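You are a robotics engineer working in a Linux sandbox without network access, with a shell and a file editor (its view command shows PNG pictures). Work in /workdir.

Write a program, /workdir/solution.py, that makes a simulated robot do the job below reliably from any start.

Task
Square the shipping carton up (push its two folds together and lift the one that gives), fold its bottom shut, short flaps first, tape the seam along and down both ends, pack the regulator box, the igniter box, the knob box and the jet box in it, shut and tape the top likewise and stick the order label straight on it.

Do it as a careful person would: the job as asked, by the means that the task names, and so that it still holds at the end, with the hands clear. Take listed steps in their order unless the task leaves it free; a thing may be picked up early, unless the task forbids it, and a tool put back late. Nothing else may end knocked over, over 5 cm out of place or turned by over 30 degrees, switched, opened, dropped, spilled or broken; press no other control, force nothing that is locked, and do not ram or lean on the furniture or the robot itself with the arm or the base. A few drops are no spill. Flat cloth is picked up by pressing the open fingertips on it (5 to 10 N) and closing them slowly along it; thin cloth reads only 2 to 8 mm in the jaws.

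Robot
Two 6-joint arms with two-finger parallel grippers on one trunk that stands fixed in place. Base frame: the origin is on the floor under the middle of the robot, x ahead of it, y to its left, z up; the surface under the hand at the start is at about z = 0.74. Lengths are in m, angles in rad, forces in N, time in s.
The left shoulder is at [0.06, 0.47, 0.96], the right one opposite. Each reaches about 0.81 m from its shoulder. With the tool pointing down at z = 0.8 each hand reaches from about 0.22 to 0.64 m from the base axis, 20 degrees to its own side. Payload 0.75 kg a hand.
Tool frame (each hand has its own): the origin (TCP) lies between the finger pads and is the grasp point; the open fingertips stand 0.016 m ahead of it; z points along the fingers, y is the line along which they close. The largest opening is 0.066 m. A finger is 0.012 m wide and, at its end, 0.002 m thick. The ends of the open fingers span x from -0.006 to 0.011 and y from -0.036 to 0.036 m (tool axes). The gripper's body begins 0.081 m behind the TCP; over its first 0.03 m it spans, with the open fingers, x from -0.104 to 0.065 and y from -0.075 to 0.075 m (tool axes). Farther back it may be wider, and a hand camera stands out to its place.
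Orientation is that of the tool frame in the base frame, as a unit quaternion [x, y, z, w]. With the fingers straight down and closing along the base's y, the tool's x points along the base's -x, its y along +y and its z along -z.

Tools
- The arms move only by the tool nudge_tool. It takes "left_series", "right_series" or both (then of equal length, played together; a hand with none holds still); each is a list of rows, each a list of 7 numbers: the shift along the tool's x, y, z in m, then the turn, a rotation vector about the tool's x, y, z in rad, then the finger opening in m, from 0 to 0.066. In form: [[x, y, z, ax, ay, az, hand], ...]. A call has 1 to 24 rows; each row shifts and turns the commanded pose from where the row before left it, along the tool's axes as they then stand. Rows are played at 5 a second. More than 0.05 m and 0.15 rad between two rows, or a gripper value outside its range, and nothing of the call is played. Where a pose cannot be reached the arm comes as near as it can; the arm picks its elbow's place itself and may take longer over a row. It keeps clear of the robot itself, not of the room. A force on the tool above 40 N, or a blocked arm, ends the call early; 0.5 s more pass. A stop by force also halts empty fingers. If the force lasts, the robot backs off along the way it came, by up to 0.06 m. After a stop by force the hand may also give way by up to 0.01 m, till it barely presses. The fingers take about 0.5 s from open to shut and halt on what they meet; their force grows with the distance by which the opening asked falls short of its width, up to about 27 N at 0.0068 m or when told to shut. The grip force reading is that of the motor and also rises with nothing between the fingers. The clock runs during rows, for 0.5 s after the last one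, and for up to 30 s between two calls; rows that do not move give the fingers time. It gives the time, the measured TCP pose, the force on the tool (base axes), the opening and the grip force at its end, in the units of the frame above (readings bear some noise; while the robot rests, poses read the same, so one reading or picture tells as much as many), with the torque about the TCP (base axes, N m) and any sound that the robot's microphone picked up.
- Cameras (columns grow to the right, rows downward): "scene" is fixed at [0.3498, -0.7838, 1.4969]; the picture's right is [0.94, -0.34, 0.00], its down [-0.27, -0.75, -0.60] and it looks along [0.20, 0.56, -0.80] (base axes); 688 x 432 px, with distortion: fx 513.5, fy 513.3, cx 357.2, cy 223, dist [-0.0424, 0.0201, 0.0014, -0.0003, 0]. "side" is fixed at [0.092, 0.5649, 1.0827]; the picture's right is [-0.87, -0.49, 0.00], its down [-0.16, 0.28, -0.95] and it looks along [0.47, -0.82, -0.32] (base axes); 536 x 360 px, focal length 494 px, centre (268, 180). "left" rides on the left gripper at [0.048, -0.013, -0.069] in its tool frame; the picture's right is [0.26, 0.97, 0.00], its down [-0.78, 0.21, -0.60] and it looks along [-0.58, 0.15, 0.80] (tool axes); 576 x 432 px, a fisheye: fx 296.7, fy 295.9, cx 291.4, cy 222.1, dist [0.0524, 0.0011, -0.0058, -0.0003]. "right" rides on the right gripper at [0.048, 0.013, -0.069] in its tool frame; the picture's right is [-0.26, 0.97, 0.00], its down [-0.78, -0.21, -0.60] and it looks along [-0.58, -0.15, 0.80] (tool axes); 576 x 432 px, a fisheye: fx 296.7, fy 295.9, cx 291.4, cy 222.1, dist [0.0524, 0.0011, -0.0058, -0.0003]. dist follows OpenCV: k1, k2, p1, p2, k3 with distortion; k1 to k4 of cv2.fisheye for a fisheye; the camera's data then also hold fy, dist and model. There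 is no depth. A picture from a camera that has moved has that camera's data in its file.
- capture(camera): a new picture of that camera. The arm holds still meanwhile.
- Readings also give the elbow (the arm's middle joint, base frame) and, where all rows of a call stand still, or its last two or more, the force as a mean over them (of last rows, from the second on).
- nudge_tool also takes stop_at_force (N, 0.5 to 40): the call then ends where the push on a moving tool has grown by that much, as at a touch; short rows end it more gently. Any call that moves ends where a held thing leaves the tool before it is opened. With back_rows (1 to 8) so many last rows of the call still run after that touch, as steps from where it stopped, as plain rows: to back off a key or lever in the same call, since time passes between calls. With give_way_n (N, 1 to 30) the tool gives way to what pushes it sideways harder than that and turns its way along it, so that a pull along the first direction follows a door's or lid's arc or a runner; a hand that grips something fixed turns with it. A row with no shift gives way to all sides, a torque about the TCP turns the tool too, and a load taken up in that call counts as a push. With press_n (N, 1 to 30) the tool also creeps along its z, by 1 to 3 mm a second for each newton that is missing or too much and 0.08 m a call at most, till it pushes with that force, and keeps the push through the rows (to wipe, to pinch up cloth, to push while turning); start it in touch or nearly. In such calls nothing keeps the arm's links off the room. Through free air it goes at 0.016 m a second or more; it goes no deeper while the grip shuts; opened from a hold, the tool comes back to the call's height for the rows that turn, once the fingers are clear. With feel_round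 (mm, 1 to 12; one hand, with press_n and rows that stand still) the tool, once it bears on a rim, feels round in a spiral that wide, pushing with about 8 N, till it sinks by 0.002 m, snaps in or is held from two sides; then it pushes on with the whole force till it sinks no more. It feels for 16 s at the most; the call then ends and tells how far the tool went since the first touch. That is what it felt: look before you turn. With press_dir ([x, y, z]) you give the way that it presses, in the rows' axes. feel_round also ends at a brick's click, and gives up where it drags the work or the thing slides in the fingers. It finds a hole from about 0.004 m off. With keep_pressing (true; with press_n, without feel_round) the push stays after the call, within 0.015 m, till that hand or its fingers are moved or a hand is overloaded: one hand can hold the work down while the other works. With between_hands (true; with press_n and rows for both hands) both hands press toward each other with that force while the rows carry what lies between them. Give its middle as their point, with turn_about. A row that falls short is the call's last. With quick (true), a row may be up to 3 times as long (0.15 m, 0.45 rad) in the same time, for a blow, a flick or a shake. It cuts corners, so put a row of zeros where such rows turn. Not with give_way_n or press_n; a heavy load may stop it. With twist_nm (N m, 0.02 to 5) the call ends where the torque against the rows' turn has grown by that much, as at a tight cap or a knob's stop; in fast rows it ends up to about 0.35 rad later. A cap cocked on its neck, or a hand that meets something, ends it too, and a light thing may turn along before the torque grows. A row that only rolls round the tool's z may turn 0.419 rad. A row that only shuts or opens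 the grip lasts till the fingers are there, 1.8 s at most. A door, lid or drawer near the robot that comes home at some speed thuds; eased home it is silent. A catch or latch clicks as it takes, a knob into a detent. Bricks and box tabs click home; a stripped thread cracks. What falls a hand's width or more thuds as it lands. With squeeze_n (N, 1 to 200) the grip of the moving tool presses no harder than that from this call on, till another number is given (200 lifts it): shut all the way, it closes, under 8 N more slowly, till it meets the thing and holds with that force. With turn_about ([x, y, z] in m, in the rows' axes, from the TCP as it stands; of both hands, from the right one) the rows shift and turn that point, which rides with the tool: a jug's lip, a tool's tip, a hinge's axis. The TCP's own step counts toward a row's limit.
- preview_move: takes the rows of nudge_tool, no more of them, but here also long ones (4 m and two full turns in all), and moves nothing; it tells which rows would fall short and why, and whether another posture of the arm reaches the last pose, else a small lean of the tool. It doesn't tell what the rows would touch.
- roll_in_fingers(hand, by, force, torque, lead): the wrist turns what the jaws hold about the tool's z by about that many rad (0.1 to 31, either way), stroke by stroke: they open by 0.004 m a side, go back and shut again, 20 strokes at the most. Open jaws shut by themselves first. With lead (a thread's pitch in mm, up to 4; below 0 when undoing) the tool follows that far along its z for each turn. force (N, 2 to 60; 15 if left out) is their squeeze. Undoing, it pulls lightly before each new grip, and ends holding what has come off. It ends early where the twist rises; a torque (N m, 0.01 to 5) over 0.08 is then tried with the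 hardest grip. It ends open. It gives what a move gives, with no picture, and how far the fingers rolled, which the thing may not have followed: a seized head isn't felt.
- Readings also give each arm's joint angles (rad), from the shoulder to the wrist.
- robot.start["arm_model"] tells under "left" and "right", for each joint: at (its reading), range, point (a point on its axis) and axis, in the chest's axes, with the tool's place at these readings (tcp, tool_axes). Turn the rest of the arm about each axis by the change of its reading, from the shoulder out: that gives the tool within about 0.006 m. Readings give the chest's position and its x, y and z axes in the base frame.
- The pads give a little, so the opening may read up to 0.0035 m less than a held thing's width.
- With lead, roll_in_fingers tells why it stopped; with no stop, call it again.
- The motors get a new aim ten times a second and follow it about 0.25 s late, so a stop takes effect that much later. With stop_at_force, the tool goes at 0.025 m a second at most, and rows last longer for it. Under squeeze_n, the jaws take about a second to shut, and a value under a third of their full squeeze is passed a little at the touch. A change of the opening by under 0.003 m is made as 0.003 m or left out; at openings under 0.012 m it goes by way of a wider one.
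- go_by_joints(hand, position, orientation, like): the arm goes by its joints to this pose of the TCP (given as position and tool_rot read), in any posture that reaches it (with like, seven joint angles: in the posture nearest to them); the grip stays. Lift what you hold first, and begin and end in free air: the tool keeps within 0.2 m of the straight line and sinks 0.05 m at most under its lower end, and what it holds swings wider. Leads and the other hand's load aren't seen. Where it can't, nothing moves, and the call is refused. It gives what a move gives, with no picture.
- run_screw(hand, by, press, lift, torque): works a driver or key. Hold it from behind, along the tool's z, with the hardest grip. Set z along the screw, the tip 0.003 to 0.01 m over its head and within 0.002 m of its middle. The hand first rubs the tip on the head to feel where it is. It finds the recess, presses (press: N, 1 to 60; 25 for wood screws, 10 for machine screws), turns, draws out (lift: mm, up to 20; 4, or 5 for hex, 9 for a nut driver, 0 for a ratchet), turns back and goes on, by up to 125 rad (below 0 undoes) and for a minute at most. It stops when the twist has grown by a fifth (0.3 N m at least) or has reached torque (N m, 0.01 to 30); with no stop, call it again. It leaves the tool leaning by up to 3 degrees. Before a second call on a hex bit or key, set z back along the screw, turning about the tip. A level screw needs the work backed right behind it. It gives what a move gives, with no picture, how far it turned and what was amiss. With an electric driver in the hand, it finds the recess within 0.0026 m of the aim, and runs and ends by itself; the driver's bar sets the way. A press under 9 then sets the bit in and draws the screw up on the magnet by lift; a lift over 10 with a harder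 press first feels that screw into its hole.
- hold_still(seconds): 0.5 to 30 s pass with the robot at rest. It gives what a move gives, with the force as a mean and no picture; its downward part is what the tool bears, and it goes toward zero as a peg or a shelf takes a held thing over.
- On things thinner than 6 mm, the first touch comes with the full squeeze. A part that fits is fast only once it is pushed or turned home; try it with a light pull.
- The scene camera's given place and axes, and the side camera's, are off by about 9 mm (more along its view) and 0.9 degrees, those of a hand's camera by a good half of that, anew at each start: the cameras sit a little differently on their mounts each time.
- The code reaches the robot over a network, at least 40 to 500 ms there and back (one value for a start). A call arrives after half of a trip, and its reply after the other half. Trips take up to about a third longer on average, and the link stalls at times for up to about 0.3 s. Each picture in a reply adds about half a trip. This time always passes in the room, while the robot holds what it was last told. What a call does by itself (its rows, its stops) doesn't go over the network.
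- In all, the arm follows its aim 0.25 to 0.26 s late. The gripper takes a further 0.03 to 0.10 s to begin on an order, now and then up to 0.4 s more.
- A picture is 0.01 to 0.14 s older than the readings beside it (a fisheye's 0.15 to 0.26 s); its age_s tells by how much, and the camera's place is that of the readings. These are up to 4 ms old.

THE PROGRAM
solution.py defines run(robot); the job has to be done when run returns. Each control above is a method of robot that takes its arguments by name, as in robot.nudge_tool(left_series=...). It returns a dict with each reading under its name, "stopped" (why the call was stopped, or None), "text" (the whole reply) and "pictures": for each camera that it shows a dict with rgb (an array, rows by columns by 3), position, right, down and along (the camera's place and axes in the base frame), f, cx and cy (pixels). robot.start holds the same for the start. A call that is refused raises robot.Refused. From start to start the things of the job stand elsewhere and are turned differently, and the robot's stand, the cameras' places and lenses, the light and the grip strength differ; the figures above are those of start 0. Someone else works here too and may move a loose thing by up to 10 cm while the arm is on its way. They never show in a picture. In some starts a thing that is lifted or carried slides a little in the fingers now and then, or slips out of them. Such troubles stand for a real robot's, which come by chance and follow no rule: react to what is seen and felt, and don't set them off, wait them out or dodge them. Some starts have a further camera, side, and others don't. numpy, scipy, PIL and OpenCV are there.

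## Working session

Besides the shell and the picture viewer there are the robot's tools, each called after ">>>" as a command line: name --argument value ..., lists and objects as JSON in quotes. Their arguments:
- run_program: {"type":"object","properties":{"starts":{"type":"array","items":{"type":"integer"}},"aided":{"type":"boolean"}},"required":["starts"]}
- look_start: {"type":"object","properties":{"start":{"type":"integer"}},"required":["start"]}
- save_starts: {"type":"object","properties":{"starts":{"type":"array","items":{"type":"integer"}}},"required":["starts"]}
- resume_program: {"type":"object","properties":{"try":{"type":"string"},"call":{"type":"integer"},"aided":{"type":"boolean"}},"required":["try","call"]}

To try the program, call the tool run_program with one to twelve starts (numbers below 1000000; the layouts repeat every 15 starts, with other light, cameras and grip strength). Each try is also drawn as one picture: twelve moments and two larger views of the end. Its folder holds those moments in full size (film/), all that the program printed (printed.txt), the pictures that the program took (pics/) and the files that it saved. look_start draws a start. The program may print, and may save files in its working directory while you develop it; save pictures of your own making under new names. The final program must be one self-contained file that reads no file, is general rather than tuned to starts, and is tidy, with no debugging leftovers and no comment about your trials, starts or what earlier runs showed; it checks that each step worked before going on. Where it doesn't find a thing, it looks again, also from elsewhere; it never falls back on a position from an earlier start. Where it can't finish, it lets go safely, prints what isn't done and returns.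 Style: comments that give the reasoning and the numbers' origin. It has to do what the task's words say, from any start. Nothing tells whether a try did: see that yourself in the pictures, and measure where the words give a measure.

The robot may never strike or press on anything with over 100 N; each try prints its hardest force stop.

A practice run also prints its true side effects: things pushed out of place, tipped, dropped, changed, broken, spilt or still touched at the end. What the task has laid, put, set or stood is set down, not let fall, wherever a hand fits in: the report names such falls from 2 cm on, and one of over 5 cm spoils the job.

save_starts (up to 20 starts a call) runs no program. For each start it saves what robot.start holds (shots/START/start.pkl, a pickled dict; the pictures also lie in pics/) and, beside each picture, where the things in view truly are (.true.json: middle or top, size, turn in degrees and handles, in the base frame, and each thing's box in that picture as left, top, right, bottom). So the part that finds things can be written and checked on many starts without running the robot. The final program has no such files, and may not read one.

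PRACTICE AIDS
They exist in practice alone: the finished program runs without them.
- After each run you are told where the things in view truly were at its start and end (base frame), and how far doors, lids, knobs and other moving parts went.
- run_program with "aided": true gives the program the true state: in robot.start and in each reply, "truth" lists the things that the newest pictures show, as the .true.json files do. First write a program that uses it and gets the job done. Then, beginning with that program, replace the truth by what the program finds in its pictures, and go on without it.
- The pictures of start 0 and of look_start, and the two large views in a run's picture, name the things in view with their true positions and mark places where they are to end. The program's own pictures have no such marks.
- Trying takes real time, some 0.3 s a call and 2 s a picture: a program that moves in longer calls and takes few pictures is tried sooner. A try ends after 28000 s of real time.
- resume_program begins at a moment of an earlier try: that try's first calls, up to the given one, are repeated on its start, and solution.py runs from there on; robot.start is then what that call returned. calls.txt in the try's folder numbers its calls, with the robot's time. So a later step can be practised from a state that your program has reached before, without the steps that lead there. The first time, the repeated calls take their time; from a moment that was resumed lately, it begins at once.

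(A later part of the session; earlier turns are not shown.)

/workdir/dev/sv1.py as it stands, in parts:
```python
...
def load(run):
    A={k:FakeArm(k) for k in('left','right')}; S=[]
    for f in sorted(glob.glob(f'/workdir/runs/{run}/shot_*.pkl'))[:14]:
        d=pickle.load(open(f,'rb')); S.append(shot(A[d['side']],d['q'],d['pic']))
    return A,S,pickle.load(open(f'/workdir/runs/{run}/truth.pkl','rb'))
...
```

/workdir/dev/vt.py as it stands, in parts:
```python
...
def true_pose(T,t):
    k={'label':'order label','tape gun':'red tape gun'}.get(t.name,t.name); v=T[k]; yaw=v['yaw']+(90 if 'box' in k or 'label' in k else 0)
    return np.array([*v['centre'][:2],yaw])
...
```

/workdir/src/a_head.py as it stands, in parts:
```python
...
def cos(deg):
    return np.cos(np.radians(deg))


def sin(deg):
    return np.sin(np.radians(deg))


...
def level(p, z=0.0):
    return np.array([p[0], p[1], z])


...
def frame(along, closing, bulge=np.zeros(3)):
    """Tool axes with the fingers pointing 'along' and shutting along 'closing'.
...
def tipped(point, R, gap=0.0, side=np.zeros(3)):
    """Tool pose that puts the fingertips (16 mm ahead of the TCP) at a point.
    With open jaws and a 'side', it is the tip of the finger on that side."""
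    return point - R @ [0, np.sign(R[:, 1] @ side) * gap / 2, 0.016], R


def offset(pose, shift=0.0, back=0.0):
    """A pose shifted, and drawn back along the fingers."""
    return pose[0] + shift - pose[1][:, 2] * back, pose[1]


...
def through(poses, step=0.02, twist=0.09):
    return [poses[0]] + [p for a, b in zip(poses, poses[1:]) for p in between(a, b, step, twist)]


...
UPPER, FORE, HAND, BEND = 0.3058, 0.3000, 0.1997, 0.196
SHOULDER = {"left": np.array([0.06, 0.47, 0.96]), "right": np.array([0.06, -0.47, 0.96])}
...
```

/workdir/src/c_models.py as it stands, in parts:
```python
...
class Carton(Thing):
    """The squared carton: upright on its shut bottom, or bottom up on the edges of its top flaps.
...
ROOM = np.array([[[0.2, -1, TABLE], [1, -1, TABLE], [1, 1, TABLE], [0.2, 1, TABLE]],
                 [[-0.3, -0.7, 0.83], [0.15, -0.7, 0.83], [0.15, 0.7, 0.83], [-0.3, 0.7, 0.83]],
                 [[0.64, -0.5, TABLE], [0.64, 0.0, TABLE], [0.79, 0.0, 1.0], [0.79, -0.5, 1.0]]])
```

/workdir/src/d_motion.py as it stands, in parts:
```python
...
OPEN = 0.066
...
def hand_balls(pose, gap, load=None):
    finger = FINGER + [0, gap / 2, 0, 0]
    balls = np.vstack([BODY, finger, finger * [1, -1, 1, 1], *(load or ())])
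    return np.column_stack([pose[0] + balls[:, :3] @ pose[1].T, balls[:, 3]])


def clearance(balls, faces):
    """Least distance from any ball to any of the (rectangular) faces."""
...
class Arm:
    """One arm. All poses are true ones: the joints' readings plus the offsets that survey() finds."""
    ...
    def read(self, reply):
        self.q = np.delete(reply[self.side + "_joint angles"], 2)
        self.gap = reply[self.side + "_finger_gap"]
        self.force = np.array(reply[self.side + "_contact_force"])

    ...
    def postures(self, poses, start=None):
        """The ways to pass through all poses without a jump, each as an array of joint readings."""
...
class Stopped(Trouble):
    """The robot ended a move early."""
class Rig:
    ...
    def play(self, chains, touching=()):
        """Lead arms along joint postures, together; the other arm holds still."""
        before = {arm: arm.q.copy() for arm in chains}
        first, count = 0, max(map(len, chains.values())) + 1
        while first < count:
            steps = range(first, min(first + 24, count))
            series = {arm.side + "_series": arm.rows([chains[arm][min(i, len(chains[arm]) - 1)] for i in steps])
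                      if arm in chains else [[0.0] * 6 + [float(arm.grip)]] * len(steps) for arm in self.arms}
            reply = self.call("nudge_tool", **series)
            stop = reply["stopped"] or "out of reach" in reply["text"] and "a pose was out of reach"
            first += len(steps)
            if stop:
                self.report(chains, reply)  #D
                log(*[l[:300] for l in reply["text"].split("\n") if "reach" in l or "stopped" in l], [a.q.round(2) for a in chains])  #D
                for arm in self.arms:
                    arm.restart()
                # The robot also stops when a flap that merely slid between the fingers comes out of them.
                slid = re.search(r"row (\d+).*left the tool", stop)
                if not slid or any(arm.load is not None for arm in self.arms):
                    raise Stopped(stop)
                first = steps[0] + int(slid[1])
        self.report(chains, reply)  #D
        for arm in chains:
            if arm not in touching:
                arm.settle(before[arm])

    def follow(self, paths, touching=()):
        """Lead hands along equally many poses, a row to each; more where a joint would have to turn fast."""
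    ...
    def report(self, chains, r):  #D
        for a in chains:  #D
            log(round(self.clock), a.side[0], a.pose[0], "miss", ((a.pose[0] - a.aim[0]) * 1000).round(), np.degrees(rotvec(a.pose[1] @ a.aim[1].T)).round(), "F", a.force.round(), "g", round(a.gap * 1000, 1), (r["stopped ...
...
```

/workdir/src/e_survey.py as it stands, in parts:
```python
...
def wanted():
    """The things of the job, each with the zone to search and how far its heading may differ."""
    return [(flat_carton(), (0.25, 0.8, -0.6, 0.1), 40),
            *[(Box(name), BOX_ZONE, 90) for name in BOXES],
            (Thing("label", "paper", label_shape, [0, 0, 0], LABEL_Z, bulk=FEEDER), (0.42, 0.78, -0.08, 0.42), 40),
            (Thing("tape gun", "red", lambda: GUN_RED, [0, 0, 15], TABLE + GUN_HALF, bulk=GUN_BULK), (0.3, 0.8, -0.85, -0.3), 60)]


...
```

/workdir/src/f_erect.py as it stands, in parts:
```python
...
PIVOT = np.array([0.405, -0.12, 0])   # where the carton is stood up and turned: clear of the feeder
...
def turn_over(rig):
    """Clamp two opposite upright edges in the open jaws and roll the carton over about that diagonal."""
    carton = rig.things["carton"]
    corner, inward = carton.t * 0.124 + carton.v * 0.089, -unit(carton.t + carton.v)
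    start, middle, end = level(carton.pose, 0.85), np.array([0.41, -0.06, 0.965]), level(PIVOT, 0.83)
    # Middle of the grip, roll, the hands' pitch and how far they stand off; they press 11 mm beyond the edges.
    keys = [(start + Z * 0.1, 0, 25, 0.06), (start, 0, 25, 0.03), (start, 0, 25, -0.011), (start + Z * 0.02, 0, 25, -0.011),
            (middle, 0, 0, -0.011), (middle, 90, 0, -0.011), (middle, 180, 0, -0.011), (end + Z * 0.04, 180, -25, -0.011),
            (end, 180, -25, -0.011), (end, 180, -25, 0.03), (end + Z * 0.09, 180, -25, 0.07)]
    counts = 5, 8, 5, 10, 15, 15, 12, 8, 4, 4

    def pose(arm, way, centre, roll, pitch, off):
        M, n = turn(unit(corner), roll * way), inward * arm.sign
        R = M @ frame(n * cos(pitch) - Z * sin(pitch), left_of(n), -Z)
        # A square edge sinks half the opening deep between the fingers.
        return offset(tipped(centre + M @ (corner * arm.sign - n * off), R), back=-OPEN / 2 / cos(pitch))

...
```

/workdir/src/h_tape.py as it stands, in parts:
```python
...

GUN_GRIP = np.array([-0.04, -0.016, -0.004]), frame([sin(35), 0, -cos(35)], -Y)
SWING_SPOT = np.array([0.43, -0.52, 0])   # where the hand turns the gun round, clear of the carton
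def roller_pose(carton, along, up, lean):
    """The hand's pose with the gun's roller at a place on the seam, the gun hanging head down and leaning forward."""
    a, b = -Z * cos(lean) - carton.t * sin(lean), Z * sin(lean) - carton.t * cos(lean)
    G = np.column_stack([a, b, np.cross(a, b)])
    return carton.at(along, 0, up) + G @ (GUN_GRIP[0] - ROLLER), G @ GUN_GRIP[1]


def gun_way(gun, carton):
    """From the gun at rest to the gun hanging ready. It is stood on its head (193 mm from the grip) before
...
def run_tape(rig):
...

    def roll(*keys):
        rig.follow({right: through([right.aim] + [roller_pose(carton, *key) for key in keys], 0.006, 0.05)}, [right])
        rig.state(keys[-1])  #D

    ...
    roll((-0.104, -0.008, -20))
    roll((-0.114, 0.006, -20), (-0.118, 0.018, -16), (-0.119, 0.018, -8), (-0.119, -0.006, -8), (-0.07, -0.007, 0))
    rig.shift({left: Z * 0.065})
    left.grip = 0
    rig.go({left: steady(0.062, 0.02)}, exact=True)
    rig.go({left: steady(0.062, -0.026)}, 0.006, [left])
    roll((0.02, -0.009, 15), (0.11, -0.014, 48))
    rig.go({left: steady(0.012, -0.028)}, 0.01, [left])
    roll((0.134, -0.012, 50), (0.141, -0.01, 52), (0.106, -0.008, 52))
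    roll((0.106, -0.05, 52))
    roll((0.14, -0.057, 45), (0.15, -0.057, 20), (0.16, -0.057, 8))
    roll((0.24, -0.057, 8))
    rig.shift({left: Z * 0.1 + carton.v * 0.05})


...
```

```bash
cd /workdir && dev/lg 'gun|TEXT|TROU|SAVED' 330; dev/pm 3 0.75
```

```text
TEXT clock: 474.1 | [1.567 0.663 0.951 -1.169 1.218 0.548] cmd [1.606 0.762 0.816 -1.132 1.27 0.514] [0.22, 0.14, 0.07] [0.4, -14.2, -6.7]
 gun roller [141 0 -9] believed [138 2 -8] lean 51 twist [0 -2 0] F [0 -14 -7]
TEXT clock: 475.7 | [1.611 0.794 0.75 -1.143 1.299 0.499] cmd [1.624 0.822 0.721 -1.144 1.309 0.464] [0.25, 0.26, 0.09] [1.3, -14.4, -6.3]
 gun roller [149 1 -9] believed [146 2 -9] lean 53 twist [0 -1 0] F [1 -14 -6]
TEXT clock: 476.9 | [1.628 0.866 0.635 -1.145 1.337 0.438] cmd [1.613 0.76 0.767 -1.146 1.291 0.482] [0.09, 0.29, -0.11] [-1.3, 19.2, -2.8]
 gun roller [146 0 -14] believed [144 2 -14] lean 53 twist [1 -2 1] F [-1 19 -3]
TEXT clock: 478.1 | [1.627 0.857 0.675 -1.152 1.323 0.457] cmd [1.608 0.743 0.798 -1.149 1.281 0.494] [0.12, 0.3, -0.15] [-2.1, 14.1, -3.4]
 gun roller [141 1 -14] believed [139 2 -14] lean 54 twist [0 -1 1] F [-2 14 -3]
TEXT clock: 479.2 | [1.62 0.834 0.716 -1.155 1.311 0.473] cmd [1.602 0.723 0.835 -1.153 1.269 0.507] [0.15, 0.34, -0.11] [-1.9, 18.6, -1.5]
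 gun roller [138 1 -14] believed [135 2 -14] lean 53 twist [0 -1 1] F [-2 19 -2]
TEXT clock: 480.8 | [1.614 0.806 0.766 -1.159 1.295 0.496] cmd [1.602 0.723 0.835 -1.153 1.269 0.507] [0.17, 0.31, -0.12] [-1.2, 15.2, -3.6]
TEXT clock: 483.0 | [1.614 0.805 0.768 -1.159 1.293 0.496] cmd [1.602 0.723 0.835 -1.153 1.269 0.507] [0.2, 0.38, -0.11] [-1.9, 13.7, -3.6]
TEXT clock: 484.6 | [1.614 0.803 0.77 -1.159 1.293 0.497] cmd [1.602 0.723 0.835 -1.153 1.269 0.507] [0.18, 0.33, -0.09] [-0.4, 13.2, -3.4]
 gun roller [137 2 -13] believed [134 2 -14] lean 53 twist [0 -1 0] F [0 13 -3]
(1548, 324)
```

```bash
cd /workdir && cat > /tmp/t1.py <<'E'
exec(open('/workdir/dev/vt.py').read())
TT=pickle.load(open('/workdir/dev/truths.pk','rb'))
a=Arm('right')
keys=[(-0.19,-0.03,-30),(-0.16,-0.055,-30),(-0.104,-0.055,-20),(-0.104,-0.008,-20),(-0.119,0.018,-8),(-0.07,-0.007,0),(0.02,-0.009,15),(0.11,-0.014,48),(0.141,-0.01,52),(0.106,-0.008,52),(0.106,-0.05,52),(0.14,-0.057,45),(0.15,-0.057,20),(0.16,-0.057,8),(0.24,-0.057,8)]
for tilt in (35,25,20,15,10):
    GUN_GRIP=np.array([-0.042, -0.016, -0.004]), frame([sin(tilt), 0, -cos(tilt)], -Y)
    ok=[]
    for n in range(15):
        g=wanted()[-1][0]; g.pose=true_pose(TT[n],g)
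        c=Carton(False,(0.39,-0.035),140); lift,swing=gun_way(g,c)
        ch=a.postures(through([offset(lift[0],Z*0.12)]+lift+swing+[roller_pose(c,*k) for k in keys],0.03,0.15))
        ok.append(round(float(ch[0][:,4].max()),2) if ch else 0)
    print(tilt,ok)
    for up in (False,True):
        c=Carton(up,(0.39,-0.035),140); P=[roller_pose(c,*k) for k in keys]
        print('   ',np.array([np.linalg.norm(offset(p,back=HAND)[0]-SHOULDER['right']) for p in P]).round(2), 'plate',round(min(clearance(hand_balls(p,0.02),ROOM[1:2]) for p in P),3))
    g.pose=np.zeros(3); p=(g.centre+GUN_GRIP[0],GUN_GRIP[1]); b=hand_balls(p,0.05); 
    d=b[:,:3]-g.centre-[0.035,0.011,0]; print('   roll clearance',(np.hypot(np.maximum(np.hypot(d[:,0],d[:,1])-0.054,0),np.maximum(abs(d[:,2])-0.027,0))-b[:,3]).min())
E
python3 /tmp/t1.py
```

```text
35 [1.42, 1.42, 1.42, 1.42, 1.42, 1.42, 1.42, 1.42, 1.42, 1.42, 1.42, 1.42, 1.42, 1.42, 1.42]
    [0.55 0.52 0.48 0.5  0.5  0.47 0.47 0.54 0.57 0.55 0.53 0.54 0.5  0.48 0.52] plate 0.16
    [0.52 0.5  0.45 0.46 0.46 0.43 0.43 0.52 0.55 0.53 0.52 0.53 0.47 0.45 0.49] plate 0.077
   roll clearance 0.011697731916590692
25 [1.56, 1.56, 1.56, 1.56, 1.56, 1.56, 1.56, 1.56, 1.56, 1.56, 1.56, 1.56, 1.56, 1.56, 1.56]
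    [0.52 0.49 0.45 0.47 0.47 0.44 0.44 0.51 0.54 0.51 0.5  0.51 0.47 0.45 0.49] plate 0.151
    [0.5  0.48 0.43 0.44 0.44 0.4  0.4  0.49 0.52 0.49 0.49 0.5  0.45 0.43 0.47] plate 0.068
   roll clearance 0.013358109526335881
20 [1.64, 1.64, 1.64, 1.64, 1.64, 1.64, 1.64, 1.64, 1.64, 1.64, 1.64, 1.64, 1.64, 1.64, 1.64]
    [0.5  0.48 0.43 0.45 0.46 0.43 0.43 0.49 0.52 0.5  0.49 0.5  0.46 0.44 0.48] plate 0.146
    [0.49 0.46 0.41 0.42 0.42 0.39 0.39 0.48 0.5  0.48 0.48 0.48 0.44 0.42 0.46] plate 0.063
   roll clearance 0.014244605182891248
15 [0, 0, 0, 0, 0, 0, 0, 0, 0, 0, 0, 0, 0, 0, 0]
    [0.49 0.46 0.42 0.44 0.45 0.41 0.41 0.48 0.5  0.48 0.47 0.48 0.45 0.43 0.47] plate 0.141
    [0.47 0.45 0.41 0.41 0.41 0.38 0.38 0.46 0.49 0.47 0.46 0.47 0.43 0.41 0.45] plate 0.058
   roll clearance 0.01515973301372769
10 [0, 0, 0, 0, 0, 0, 0, 0, 0, 0, 0, 0, 0, 0, 0]
    [0.48 0.45 0.41 0.43 0.43 0.4  0.4  0.47 0.49 0.47 0.46 0.47 0.43 0.42 0.46] plate 0.136
    [0.47 0.45 0.4  0.4  0.4  0.37 0.37 0.45 0.48 0.45 0.45 0.46 0.42 0.4  0.44] plate 0.053
   roll clearance 0.01609652843823525
```

```bash
cd /workdir && python3 - <<'E'
p='src/h_tape.py'; s=open(p).read()
s=s.replace("np.array([-0.04, -0.016, -0.004]), frame([sin(35), 0, -cos(35)], -Y)","np.array([-0.04, -0.016, -0.004]), frame([sin(22), 0, -cos(22)], -Y)")
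s=s.replace('''    roll((0.134, -0.012, 50), (0.141, -0.01, 52), (0.106, -0.008, 52))
    roll((0.106, -0.05, 52))
''','''    roll((0.134, -0.012, 50), (0.141, -0.01, 52))
    roll((0.112, -0.006, 52), step=0.003)
    roll((0.112, -0.05, 52))
''')
s=s.replace('''    def roll(*keys):
        rig.follow({right: through([right.aim] + [roller_pose(carton, *key) for key in keys], 0.006, 0.05)}, [right])''','''    def roll(*keys, step=0.006):
        rig.follow({right: through([right.aim] + [roller_pose(carton, *key) for key in keys], step, 0.05)}, [right])''')
open(p,'w').write(s)
E
dev/cfg "('070',6)" 10 dev/gs.py
```

```text
(no output)
```

>>> resume_program --try "070_start3" --call 193 --aided true

```text
start 3: the program ran to its end; ended at 574 s after 67 calls; force stops 1, the hardest at 40 N; side effects: spares is still touched; spares right is still touched; spares back is still touched; spares left is still touched; picture: runs/073_start3/film.png
truly, at the start (base frame, m): shipping carton middle [0.454, -0.134, 0.742], turned -90.0 degrees; regulator box middle [0.306, 0.097, 0.759], turned -164.0 degrees; shipping carton inside top [0.409, -0.134, 0.828], turned -90.0 degrees; igniter box middle [0.399, 0.242, 0.755], turned -28.0 degrees; knob box middle [0.455, 0.037, 0.759], turned 141.0 degrees; jet box middle [0.523, 0.246, 0.753], turned -146.0 degrees; order label middle [0.574, 0.142, 0.815], turned -90.0 degrees; shipping carton front bottom flap middle [0.36, -0.134, 0.742], turned to 0.0 degrees (shut 90.0, open 0.0); shipping carton left bottom flap middle [0.364, -0.098, 0.749], turned to 0.0 degrees (shut 90.0, open 0.0); shipping carton back bottom flap middle [0.36, -0.303, 0.752], turned to 0.0 degrees (shut 90.0, open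 0.0); shipping carton left wall middle [0.454, -0.098, 0.749], turned to 2.0 degrees (shut 90.0, open 0.0); shipping carton back wall middle [0.454, -0.303, 0.752], turned to 178.0 degrees (shut 90.0, open 0.0); shipping carton right bottom flap middle [0.364, -0.339, 0.745], turned to -0.0 degrees (shut 90.0, open 0.0); shipping carton right wall middle [0.454, -0.339, 0.745], turned to 2.0 degrees (shut 90.0, open 0.0); shipping carton front top flap middle [0.548, -0.134, 0.742], turned to 0.0 degrees (shut 90.0, open 0.0); shipping carton left top flap middle [0.544, -0.098, 0.749], turned to 0.0 degrees (shut 90.0, open 0.0)
truly, at the end (base frame, m): shipping carton middle [0.504, -0.163, 0.792], turned -118.0 degrees; regulator box middle [0.308, 0.165, 0.759], turned -180.0 degrees; shipping carton inside top [0.428, -0.122, 0.748], turned -118.0 degrees; igniter box middle [0.397, 0.243, 0.755], turned -89.0 degrees; knob box middle [0.46, 0.167, 0.759], turned 121.0 degrees; jet box middle [0.523, 0.246, 0.753], turned -146.0 degrees; order label middle [0.574, 0.142, 0.815], turned -90.0 degrees; shipping carton right wall middle [0.369, -0.231, 0.792], turned to 88.7 degrees (shut 90.0, open 0.0); shipping carton left top flap middle [0.484, -0.015, 0.882], turned to -1.0 degrees (shut 90.0, open 0.0); shipping carton right top flap middle [0.37, -0.23, 0.882], turned to 0.9 degrees (shut 90.0, open 0.0); shipping carton left wall middle [0.484, -0.016, 0.792], turned to 88.7 degrees (shut 90.0, open 0.0); shipping carton back top flap middle [0.35, -0.084, 0.886], turned to 0.8 degrees (shut 90.0, open 0.0); shipping carton back wall middle [0.349, -0.084, 0.792], turned to 91.3 degrees (shut 90.0, open 0.0); shipping carton front top flap middle [0.504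, -0.162, 0.886], turned to 0.3 degrees (shut 90.0, open 0.0); shipping carton right bottom flap middle [0.389, -0.192, 0.746], turned to 89.9 degrees (shut 90.0, open 0.0); shipping carton left bottom flap middle [0.464, -0.054, 0.746], turned to 89.9 degrees (shut 90.0, open 0.0)
truly, parts that move: shipping carton front bottom flap turns from 90 (shut) to 0 (open) degrees: 0 at the start, -1.2 to 90.3 on the way, 90.2 at the end; shipping carton left bottom flap turns from 90 (shut) to 0 (open) degrees: 0 at the start, 0 to 155.7 on the way, 89.9 at the end; shipping carton back bottom flap turns from 90 (shut) to 0 (open) degrees: 0 at the start, -1.5 to 90.3 on the way, 90.3 at the end; shipping carton left wall turns from 90 (shut) to 0 (open) degrees: 2 at the start, 2 to 90.8 on the way, 88.7 at the end; shipping carton back wall turns from 90 (shut) to 0 (open) degrees: 178 at the start, 89.2 to 178 on the way, 91.3 at the end; shipping carton right bottom flap turns from 90 (shut) to 0 (open) degrees: -0 at the start, -0 to 155.8 on the way, 89.9 at the end; shipping carton right wall turns from 90 (shut) to 0 (open) degrees: 2 at the start, 2 to 90.8 on the way, 88.7 at the end; shipping carton front top flap turns from 90 (shut) to 0 (open) degrees: 0 at the start, -1.7 to 1.1 on the way, 0.3 at the end
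Not done from 'turn_over' on: stopped in row 9 (left hand): the force on the tool passed its limit at 40 N (the readings are from after the stop); the commanded pose is now the measured one
```

```bash
cd /workdir && dev/lg 'gun|heard|STEP|TROU|SAVED|locate|>>|stop' 140 | uniq
```

```text
STEP 7 tape_seam
 locate carton [0.53 60] [0.389 -0.026 138.542 90.161 90 90 90 90] moved [0 0 0]
 locate tape gun [0.91 86] [0.469 -0.558 10.403] moved [0.995 -0.486 -0.156]
 locate tape gun [0.69 105] [0.469 -0.56 10.376] moved [-0.348 -1.665 -0.027]
SAVED gun 073_start3 call 210
 >> (-0.104, -0.055, -20) [0.346, -0.089, 0.876] -41.0 90 bbf=90 fbf=90 lbf=90 lw=89 rbf=90 rw=89
 gun roller [-133 4 -62] believed [-126 -1 -59] lean -12 twist [0 4 4] F [12 -1 -5]
 heard: rip
 >> (-0.104, -0.008, -20) [0.345, -0.09, 0.876] -41.0 90 bbf=90 fbf=90 lbf=90 lw=89 rbf=90 rw=89
 gun roller [-133 3 -21] believed [-123 -4 -16] lean -11 twist [0 4 5] F [5 -3 -10]
 heard: rip, rip
 heard: rip
 >> (-0.07, -0.007, 0) [0.345, -0.09, 0.876] -41.0 90 bbf=90 fbf=90 lbf=90 lw=89 rbf=90 rw=89
 gun roller [-64 9 14] believed [-70 4 12] lean 0 twist [0 3 -1] F [6 3 3]
 heard: rip, rip, rip, rip
 heard: rip, rip
 >> (0.11, -0.014, 48) [0.344, -0.091, 0.876] -41.0 90 bbf=90 fbf=90 lbf=90 lw=89 rbf=90 rw=89
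 gun roller [97 5 10] believed [103 3 1] lean 56 twist [0 0 4] F [1 -10 0]
 heard: rip
 >> (0.141, -0.01, 52) [0.344, -0.091, 0.876] -41.0 90 bbf=90 fbf=90 lbf=90 lw=89 rbf=90 rw=89
 gun roller [148 0 -13] believed [144 0 -14] lean 53 twist [0 -1 0] F [1 -11 -5]
 >> (0.112, -0.006, 52) [0.344, -0.091, 0.876] -41.0 90 bbf=90 fbf=90 lbf=90 lw=89 rbf=90 rw=89
 gun roller [135 -2 -19] believed [128 -2 -16] lean 50 twist [0 -1 -1] F [-3 15 -6]
 heard: rip, rip
 >> (0.112, -0.05, 52) [0.345, -0.091, 0.876] -41.0 90 bbf=90 fbf=90 lbf=90 lw=89 rbf=90 rw=89
 gun roller [137 1 -60] believed [126 -1 -56] lean 48 twist [0 0 -2] F [-4 5 -1]
 >> (0.16, -0.057, 8) [0.344, -0.091, 0.876] -41.0 90 bbf=90 fbf=90 lbf=90 lw=89 rbf=90 rw=89
 gun roller [189 -3 -58] believed [176 -5 -58] lean 6 twist [1 -1 -2] F [-4 11 -3]
 heard: snap
 >> (0.24, -0.057, 8) [0.345, -0.091, 0.876] -41.0 90 bbf=90 fbf=90 lbf=90 lw=89 rbf=90 rw=89
 gun roller [249 3 -63] believed [239 0 -62] lean 7 twist [0 -1 -2] F [0 -9 -4]
 locate carton [0.77 226] [0.393 -0.026 139.146 89.607 89.281 90.102 92.042 90.035] moved [3.969 0.546 0.604]
 >> truth [0.344, -0.091, 0.876] -41.0 90 bbf=90 fbf=90 lbf=90 lw=89 rbf=90 rw=89
SAVED 7 073_start3 call 248
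STEP 8 turn_over
 >> 1 [0.355, -0.093, 0.876] -39.0 90 lbf=90 lw=89 rbf=90 rw=89
 >> 2 [0.354, -0.093, 0.891] -39.0 91 lbf=90 lw=89 rbf=90 rw=89
 >> 3 [0.37, -0.129, 1.006] -39.0 91 lbf=90 lw=89 rbf=90 rw=89
 >> 4 [0.397, -0.124, 0.896] -77.0 40 lbf=90 lw=89 rbf=90 rw=89
 >> 5 [0.505, -0.099, 0.921] -117.0 91 fbf=90 lbf=90 lw=89 rbf=90 rw=89
 >> 6 [0.5, -0.158, 0.81] -117.0 92 lbf=90 lw=89 rbf=90 rw=89
574 l [0.395 0.007 0.841] miss [14 6 20] [-1 -2 1] F [-2 4 3] g 66.2 stopped in row 9 (left hand): the force on the tool passed its limit at
574 r [0.438 -0.255 0.836] miss [9 -14 15] [1 -1 -1] F [2 -2 0] g 65.9 stopped in row 9 (left hand): the force on the tool passed its limit 
stopped in row 9 (left hand): the force on the tool passed its limit at 40 N (the readings are from after the stop); the commanded pose is n
TROUBLE stopped in row 9 (left hand): the force on the tool passed its limit at 40 N (the readings are from after the stop); the commanded p
```

```bash
cd /workdir && dev/lg ' [lr] \[' 130 | tail -16 | head -14; dev/pm 2 1.0 . 2
```

```text
554 l [0.355 0.134 0.842] miss [-1 0 0] [0 0 0] F [2 0 1] g 65.9
554 r [0.429 -0.186 0.841] miss [0 0 0] [0 0 0] F [6 2 -5] g 65.6
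556 l [0.365 0.104 0.84] miss [6 10 -1] [1 0 1] F [-11 25 9] g 65.9
556 r [0.437 -0.159 0.842] miss [11 -14 1] [0 -1 -2] F [-3 -20 6] g 65.9
558 l [0.363 0.104 0.851] miss [4 10 -10] [1 1 1] F [2 12 -5] g 65.9
558 r [0.437 -0.159 0.858] miss [10 -14 -4] [0 -1 -1] F [8 -13 -5] g 65.9
561 l [0.381 0.066 0.96] miss [5 5 -5] [1 0 1] F [-8 17 2] g 66.2
561 r [0.453 -0.192 0.965] miss [10 -12 0] [0 -1 -2] F [5 -13 -5] g 65.9
565 l [0.387 0.068 0.956] miss [7 7 -4] [1 0 1] F [3 7 -5] g 65.9
565 r [0.447 -0.193 0.972] miss [8 -11 2] [1 0 -1] F [-4 -11 1] g 65.9
568 l [0.394 0.071 0.96] miss [9 8 -5] [1 1 2] F [0 7 3] g 65.9
568 r [0.44 -0.192 0.963] miss [6 -9 -1] [0 0 -1] F [0 -9 -5] g 65.9
572 l [0.389 0.013 0.85] miss [8 11 -11] [2 1 2] F [-6 15 1] g 65.9
572 r [0.434 -0.249 0.86] miss [5 -8 -1] [0 -1 -1] F [8 -9 -4] g 65.9
(1152, 432)
```

View /tmp/m.png

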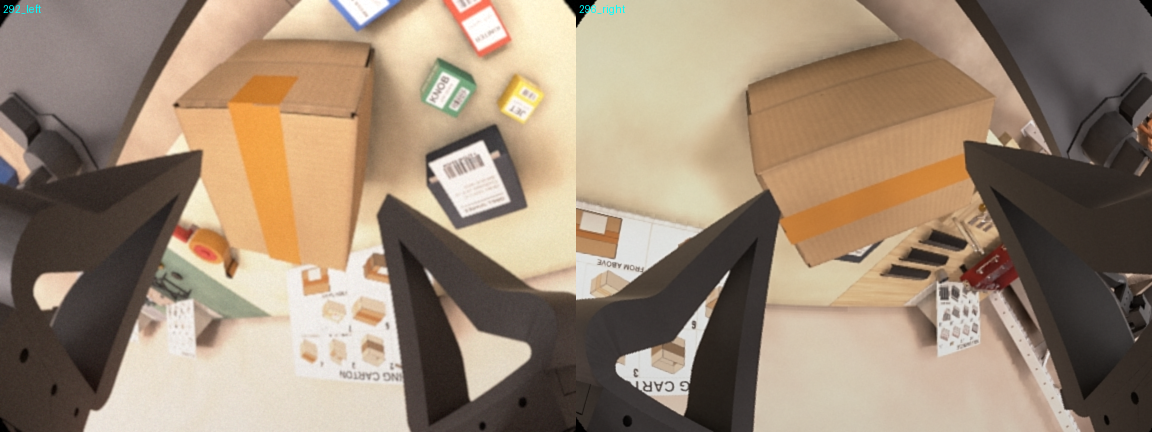

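```bash
cd /workdir && python3 - <<'E'
p='src/f_erect.py'; s=open(p).read()
s=s.replace("level(carton.pose, 0.85), np.array([0.41, -0.06, 0.965]), level(PIVOT, 0.83)","level(carton.pose, 0.835), np.array([0.41, -0.06, 0.965]), level(PIVOT, 0.832)")
s=s.replace("return offset(tipped(centre + M @ (corner * arm.sign - n * off), R), back=-OPEN / 2 / cos(pitch))","return tipped(centre + M @ (corner * arm.sign + n * (OPEN / 2 - off)), R)")
open(p,'w').write(s)
p='src/d_motion.py'; s=open(p).read()
old=s[s.index("                # The robot also stops when a flap"):s.index("        self.report(chains, reply)  #D\n        for arm in chains:")]
new='''                # The robot also stops when a flap that merely slid between the fingers comes out of them,
                # and when friction in the joints adds to an intended push and the sum reads 40 N.
                row, stops = re.search(r"row (\\d+)", stop), stops + 1
                slid = "left the tool" in stop and all(arm.load is None for arm in self.arms)
                pushed = "force" in stop and touching
                if not row or stops > 3 or not (slid or pushed):
                    raise Stopped(stop)
                first = steps[0] + int(row[1]) + (4 if pushed else 0)
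'''
s=s.replace(old,new).replace("first, count = 0, max(map(len, chains.values())) + 1","first, stops, count = 0, 0, max(map(len, chains.values())) + 1")
open(p,'w').write(s)
E
dev/cfg "('073',7)" 15 dev/gs.py
```

```text
(no output)
```

>>> resume_program --try "073_start3" --call 248 --aided true

```text
start 3: the program ran to its end; ended at 821 s after 129 calls; force stops 0; side effects: spares back top is still touched; spares right top is still touched; spares front top is still touched; picture: runs/074_start3/film.png
truly, at the start (base frame, m): shipping carton middle [0.454, -0.134, 0.742], turned -90.0 degrees; regulator box middle [0.306, 0.097, 0.759], turned -164.0 degrees; shipping carton inside top [0.409, -0.134, 0.828], turned -90.0 degrees; igniter box middle [0.399, 0.242, 0.755], turned -28.0 degrees; knob box middle [0.455, 0.037, 0.759], turned 141.0 degrees; jet box middle [0.523, 0.246, 0.753], turned -146.0 degrees; order label middle [0.574, 0.142, 0.815], turned -90.0 degrees; shipping carton front bottom flap middle [0.36, -0.134, 0.742], turned to 0.0 degrees (shut 90.0, open 0.0); shipping carton left bottom flap middle [0.364, -0.098, 0.749], turned to 0.0 degrees (shut 90.0, open 0.0); shipping carton back bottom flap middle [0.36, -0.303, 0.752], turned to 0.0 degrees (shut 90.0, open 0.0); shipping carton left wall middle [0.454, -0.098, 0.749], turned to 2.0 degrees (shut 90.0, open 0.0); shipping carton back wall middle [0.454, -0.303, 0.752], turned to 178.0 degrees (shut 90.0, open 0.0); shipping carton right bottom flap middle [0.364, -0.339, 0.745], turned to -0.0 degrees (shut 90.0, open 0.0); shipping carton right wall middle [0.454, -0.339, 0.745], turned to 2.0 degrees (shut 90.0, open 0.0); shipping carton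 front top flap middle [0.548, -0.134, 0.742], turned to 0.0 degrees (shut 90.0, open 0.0); shipping carton left top flap middle [0.544, -0.098, 0.749], turned to 0.0 degrees (shut 90.0, open 0.0)
truly, at the end (base frame, m): shipping carton middle [0.492, 0.036, 0.792], turned -49.0 degrees; regulator box middle [0.465, -0.061, 0.766], turned -142.0 degrees; igniter box middle [0.463, -0.061, 0.8], turned -142.0 degrees; knob box middle [0.413, -0.002, 0.765], turned 131.0 degrees; jet box middle [0.413, -0.004, 0.797], turned -141.0 degrees; order label middle [0.574, 0.142, 0.815], turned -90.0 degrees; shipping carton front top flap middle [0.494, 0.038, 0.886], turned to -3.5 degrees (shut 90.0, open 0.0); shipping carton right top flap middle [0.481, -0.082, 0.859], turned to 63.0 degrees (shut 90.0, open 0.0); shipping carton back top flap middle [0.357, -0.077, 0.886], turned to -3.2 degrees (shut 90.0, open 0.0); shipping carton left top flap middle [0.37, 0.043, 0.86], turned to 61.3 degrees (shut 90.0, open 0.0); shipping carton back wall middle [0.359, -0.076, 0.792], turned to 89.2 degrees (shut 90.0, open 0.0); shipping carton right wall middle [0.505, -0.112, 0.792], turned to 90.8 degrees (shut 90.0, open 0.0); shipping carton left wall middle [0.345, 0.072, 0.792], turned to 90.8 degrees (shut 90.0, open 0.0); shipping carton right bottom flap middle [0.478, -0.079, 0.745], turned to 89.7 degrees (shut 90.0, open 0.0); shipping carton back bottom flap middle [0.392, -0.048, 0.742], turned to 90.0 degrees (shut 90.0, open 0.0); shipping carton front bottom flap middle [0.459, 0.008, 0.742], turned to 90.0 degrees (shut 90.0, open 0.0)
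truly, parts that move: shipping carton front bottom flap turns from 90 (shut) to 0 (open) degrees: 0 at the start, 0 to 90.3 on the way, 90 at the end; shipping carton left bottom flap turns from 90 (shut) to 0 (open) degrees: 0 at the start, 0 to 90 on the way, 89.7 at the end; shipping carton back bottom flap turns from 90 (shut) to 0 (open) degrees: 0 at the start, 0 to 90.3 on the way, 90 at the end; shipping carton left wall turns from 90 (shut) to 0 (open) degrees: 2 at the start, 2 to 90.8 on the way, 90.8 at the end; shipping carton back wall turns from 90 (shut) to 0 (open) degrees: 178 at the start, 89.2 to 178 on the way, 89.2 at the end; shipping carton right bottom flap turns from 90 (shut) to 0 (open) degrees: -0 at the start, -0 to 90.1 on the way, 89.7 at the end; shipping carton right wall turns from 90 (shut) to 0 (open) degrees: 2 at the start, 2 to 90.8 on the way, 90.8 at the end; shipping carton front top flap turns from 90 (shut) to 0 (open) degrees: 0 at the start, -51.1 to 1.2 on the way, -3.5 at the end
Not done from 'fold_long_flaps' on: stopped in row 18 (left hand): the arm was blocked (hand on something outside); the commanded pose is now the measured one
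```

```bash
cd /workdir && dev/lg 'gun|heard|STEP|TROU|SAVED|locate|>>|stop|jaws' 160 | uniq
```

```text
STEP 8 turn_over
 >> 1 [0.354, -0.093, 0.876] -39.0 90 lbf=90 lw=89 rbf=90 rw=89
 >> 2 [0.355, -0.093, 0.891] -39.0 91 lbf=90 lw=89 rbf=90 rw=89
 >> 3 [0.37, -0.129, 1.006] -39.0 91 lbf=90 lw=89 rbf=90 rw=89
 >> 4 [0.398, -0.124, 0.898] -77.0 40 lbf=90 lw=89 rbf=90 rw=89
 >> 5 [0.504, -0.098, 0.922] -117.0 90 bbf=90 lbf=90 lw=89 rbf=90 rw=89
 >> 6 [0.499, -0.158, 0.827] -117.0 91 lbf=90 lw=89 rbf=90 rw=89
 >> 7 [0.5, -0.159, 0.792] -117.0 90 lbf=90 lw=89 rbf=90 rw=89
 >> 8 [0.498, -0.157, 0.792] -116.0 90 lbf=90 lw=89 rbf=90 rw=89
 >> 9 [0.498, -0.157, 0.792] -116.0 90 lbf=90 lw=89 rbf=90 rw=89
 locate carton [0.69 188] [0.41 -0.12 63.703 89.011 -0.357 -0.314 3.131 0.24] moved [4.839 0.486 -4.106]
 >> truth [0.498, -0.157, 0.792] -116.0 90 lbf=90 lw=89 rbf=90 rw=89
SAVED 8 074_start3 call 267
STEP 9 carry
jaws [('r', 2.6)]
jaws [('r', 40.6)]
 locate carton [0.8 247] [0.39 -0.033 139.483 91.587 0.165 0.971 0.385 0.321] moved [0.278 2.265 -0.517]
 >> truth [0.455, 0.035, 0.792] -40.0 90 bbf=90 fbf=90 lbf=90 lw=89 rw=89
SAVED 9 074_start3 call 282
STEP 10 open_top
 >> -58 [0.457, 0.028, 0.792] -44.0 90 bbf=90 btf=-49 fbf=90 ftf=-51 lw=89 rw=89
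 >> -5 [0.456, 0.029, 0.792] -44.0 90 bbf=90 btf=-23 fbf=90 ftf=-24 lw=89 rbf=90 rw=89
 locate carton [0.72 279] [0.387 -0.035 135.4 91.723 -24.565 0.821 -21.885 0.339] moved [-3.17 -2.043 -4.082]
 >> truth [0.456, 0.029, 0.792] -44.0 90 bbf=90 btf=-23 ftf=-24 lbf=90 lw=89 rbf=90 rw=89
SAVED 10 074_start3 call 295
STEP 11 pack
 locate regulator box [1 62] [0.299 0.164 270.182] moved [0.095 0.404 0.135]
jaws [('l', 54.4)]
 >> regulator box [0.456, 0.029, 0.792] -44.0 90 bbf=90 btf=-23 fbf=90 ftf=-24 lbf=90 lw=89 rbf=90 rw=89 ([0.438, -0.073, 0.766], -135.0, 0)
jaws [('l', 65.9)]
 locate igniter box [0.83 49] [0.392 0.241 0.427] moved [-0.842 -0.861 -0.306]
jaws [('l', 44.2)]
 >> igniter box [0.456, 0.029, 0.792] -44.0 90 bbf=90 btf=-23 fbf=90 ftf=-24 lbf=90 lw=89 rbf=90 rw=89 ([0.436, -0.073, 0.8], -135.0, 0)
jaws [('l', 60.2)]
 locate knob box [0.8 45] [0.451 0.165 300.506] moved [-0.237 -0.526 0.281]
jaws [('l', 50.2)]
 >> knob box [0.457, 0.025, 0.792] -44.0 90 bbf=90 btf=-23 fbf=90 ftf=-22 lbf=90 lw=89 rbf=90 rw=89 ([0.383, -0.018, 0.766], 137.0, 1)
jaws [('l', 65.9)]
 locate jet box [1 58] [0.514 0.244 -55.392] moved [-0.121 -0.347 0.236]
jaws [('l', 38.7)]
 >> jet box [0.457, 0.025, 0.792] -44.0 90 bbf=90 btf=-23 fbf=90 ftf=-22 lbf=90 lw=89 rbf=90 rw=89 ([0.383, -0.021, 0.798], -135.0, 0)
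jaws [('l', 54.7)]
 locate carton [0.73 277] [0.388 -0.039 135.7 91.69 -22.849 1.244 -21.638 0.566] moved [0.509 -4.339 0.3]
 >> truth [0.457, 0.025, 0.792] -44.0 90 bbf=90 btf=-23 ftf=-22 lbf=90 lw=89 rbf=90 rw=89
SAVED 11 074_start3 call 360
STEP 12 shut_top
 >> 50 [0.457, 0.025, 0.792] -44.0 90 btf=-23 fbf=90 ftf=-22 lbf=90 ltf=51 lw=89 rbf=90 rtf=47 rw=89
 >> 100 [0.457, 0.025, 0.792] -44.0 90 bbf=90 btf=-23 ftf=-22 lbf=90 ltf=95 lw=89 rbf=90 rtf=99 rw=89
 >> 45 [0.457, 0.025, 0.792] -44.0 90 bbf=90 btf=-23 ftf=-22 lbf=90 ltf=49 lw=89 rbf=90 rtf=51 rw=89
SAVED 12 074_start3 call 369
STEP 13 fold_long_flaps
 >> (0.036, 0.06, 0) [0.457, 0.025, 0.792] -44.0 90 btf=-12 fbf=90 ftf=-13 lbf=90 ltf=49 lw=89 rbf=90 rtf=51 rw=89
 >> (0.036, -0.014, 0) [0.457, 0.025, 0.792] -44.0 90 btf=-17 fbf=90 ftf=-17 lbf=90 ltf=103 lw=89 rbf=90 rtf=100 rw=89
 >> (0.024, -0.012, -22) [0.442, 0.034, 0.792] -32.0 90 fbf=90 ftf=-2 lbf=90 ltf=103 lw=89 rbf=90 rtf=102 rw=89
821 l [0.431 0.053 0.9] miss [62 54 -9] [2 0 7] F [0 0 1] g 65.9 stopped in row 18 (left hand): the arm was blocked (hand on something outside); the comman
821 r [0.414 -0.105 0.888] miss [8 -27 -21] [-4 2 0] F [0 0 0] g 65.9 stopped in row 18 (left hand): the arm was blocked (hand on something outside); the comman
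stopped in row 18 (left hand): the arm was blocked (hand on something outside); the commanded pose is now the measured one [array([0.8 , 0.39, 1.78, 0.19, 0.17,
TROUBLE stopped in row 18 (left hand): the arm was blocked (hand on something outside); the commanded pose is now the measured one
```

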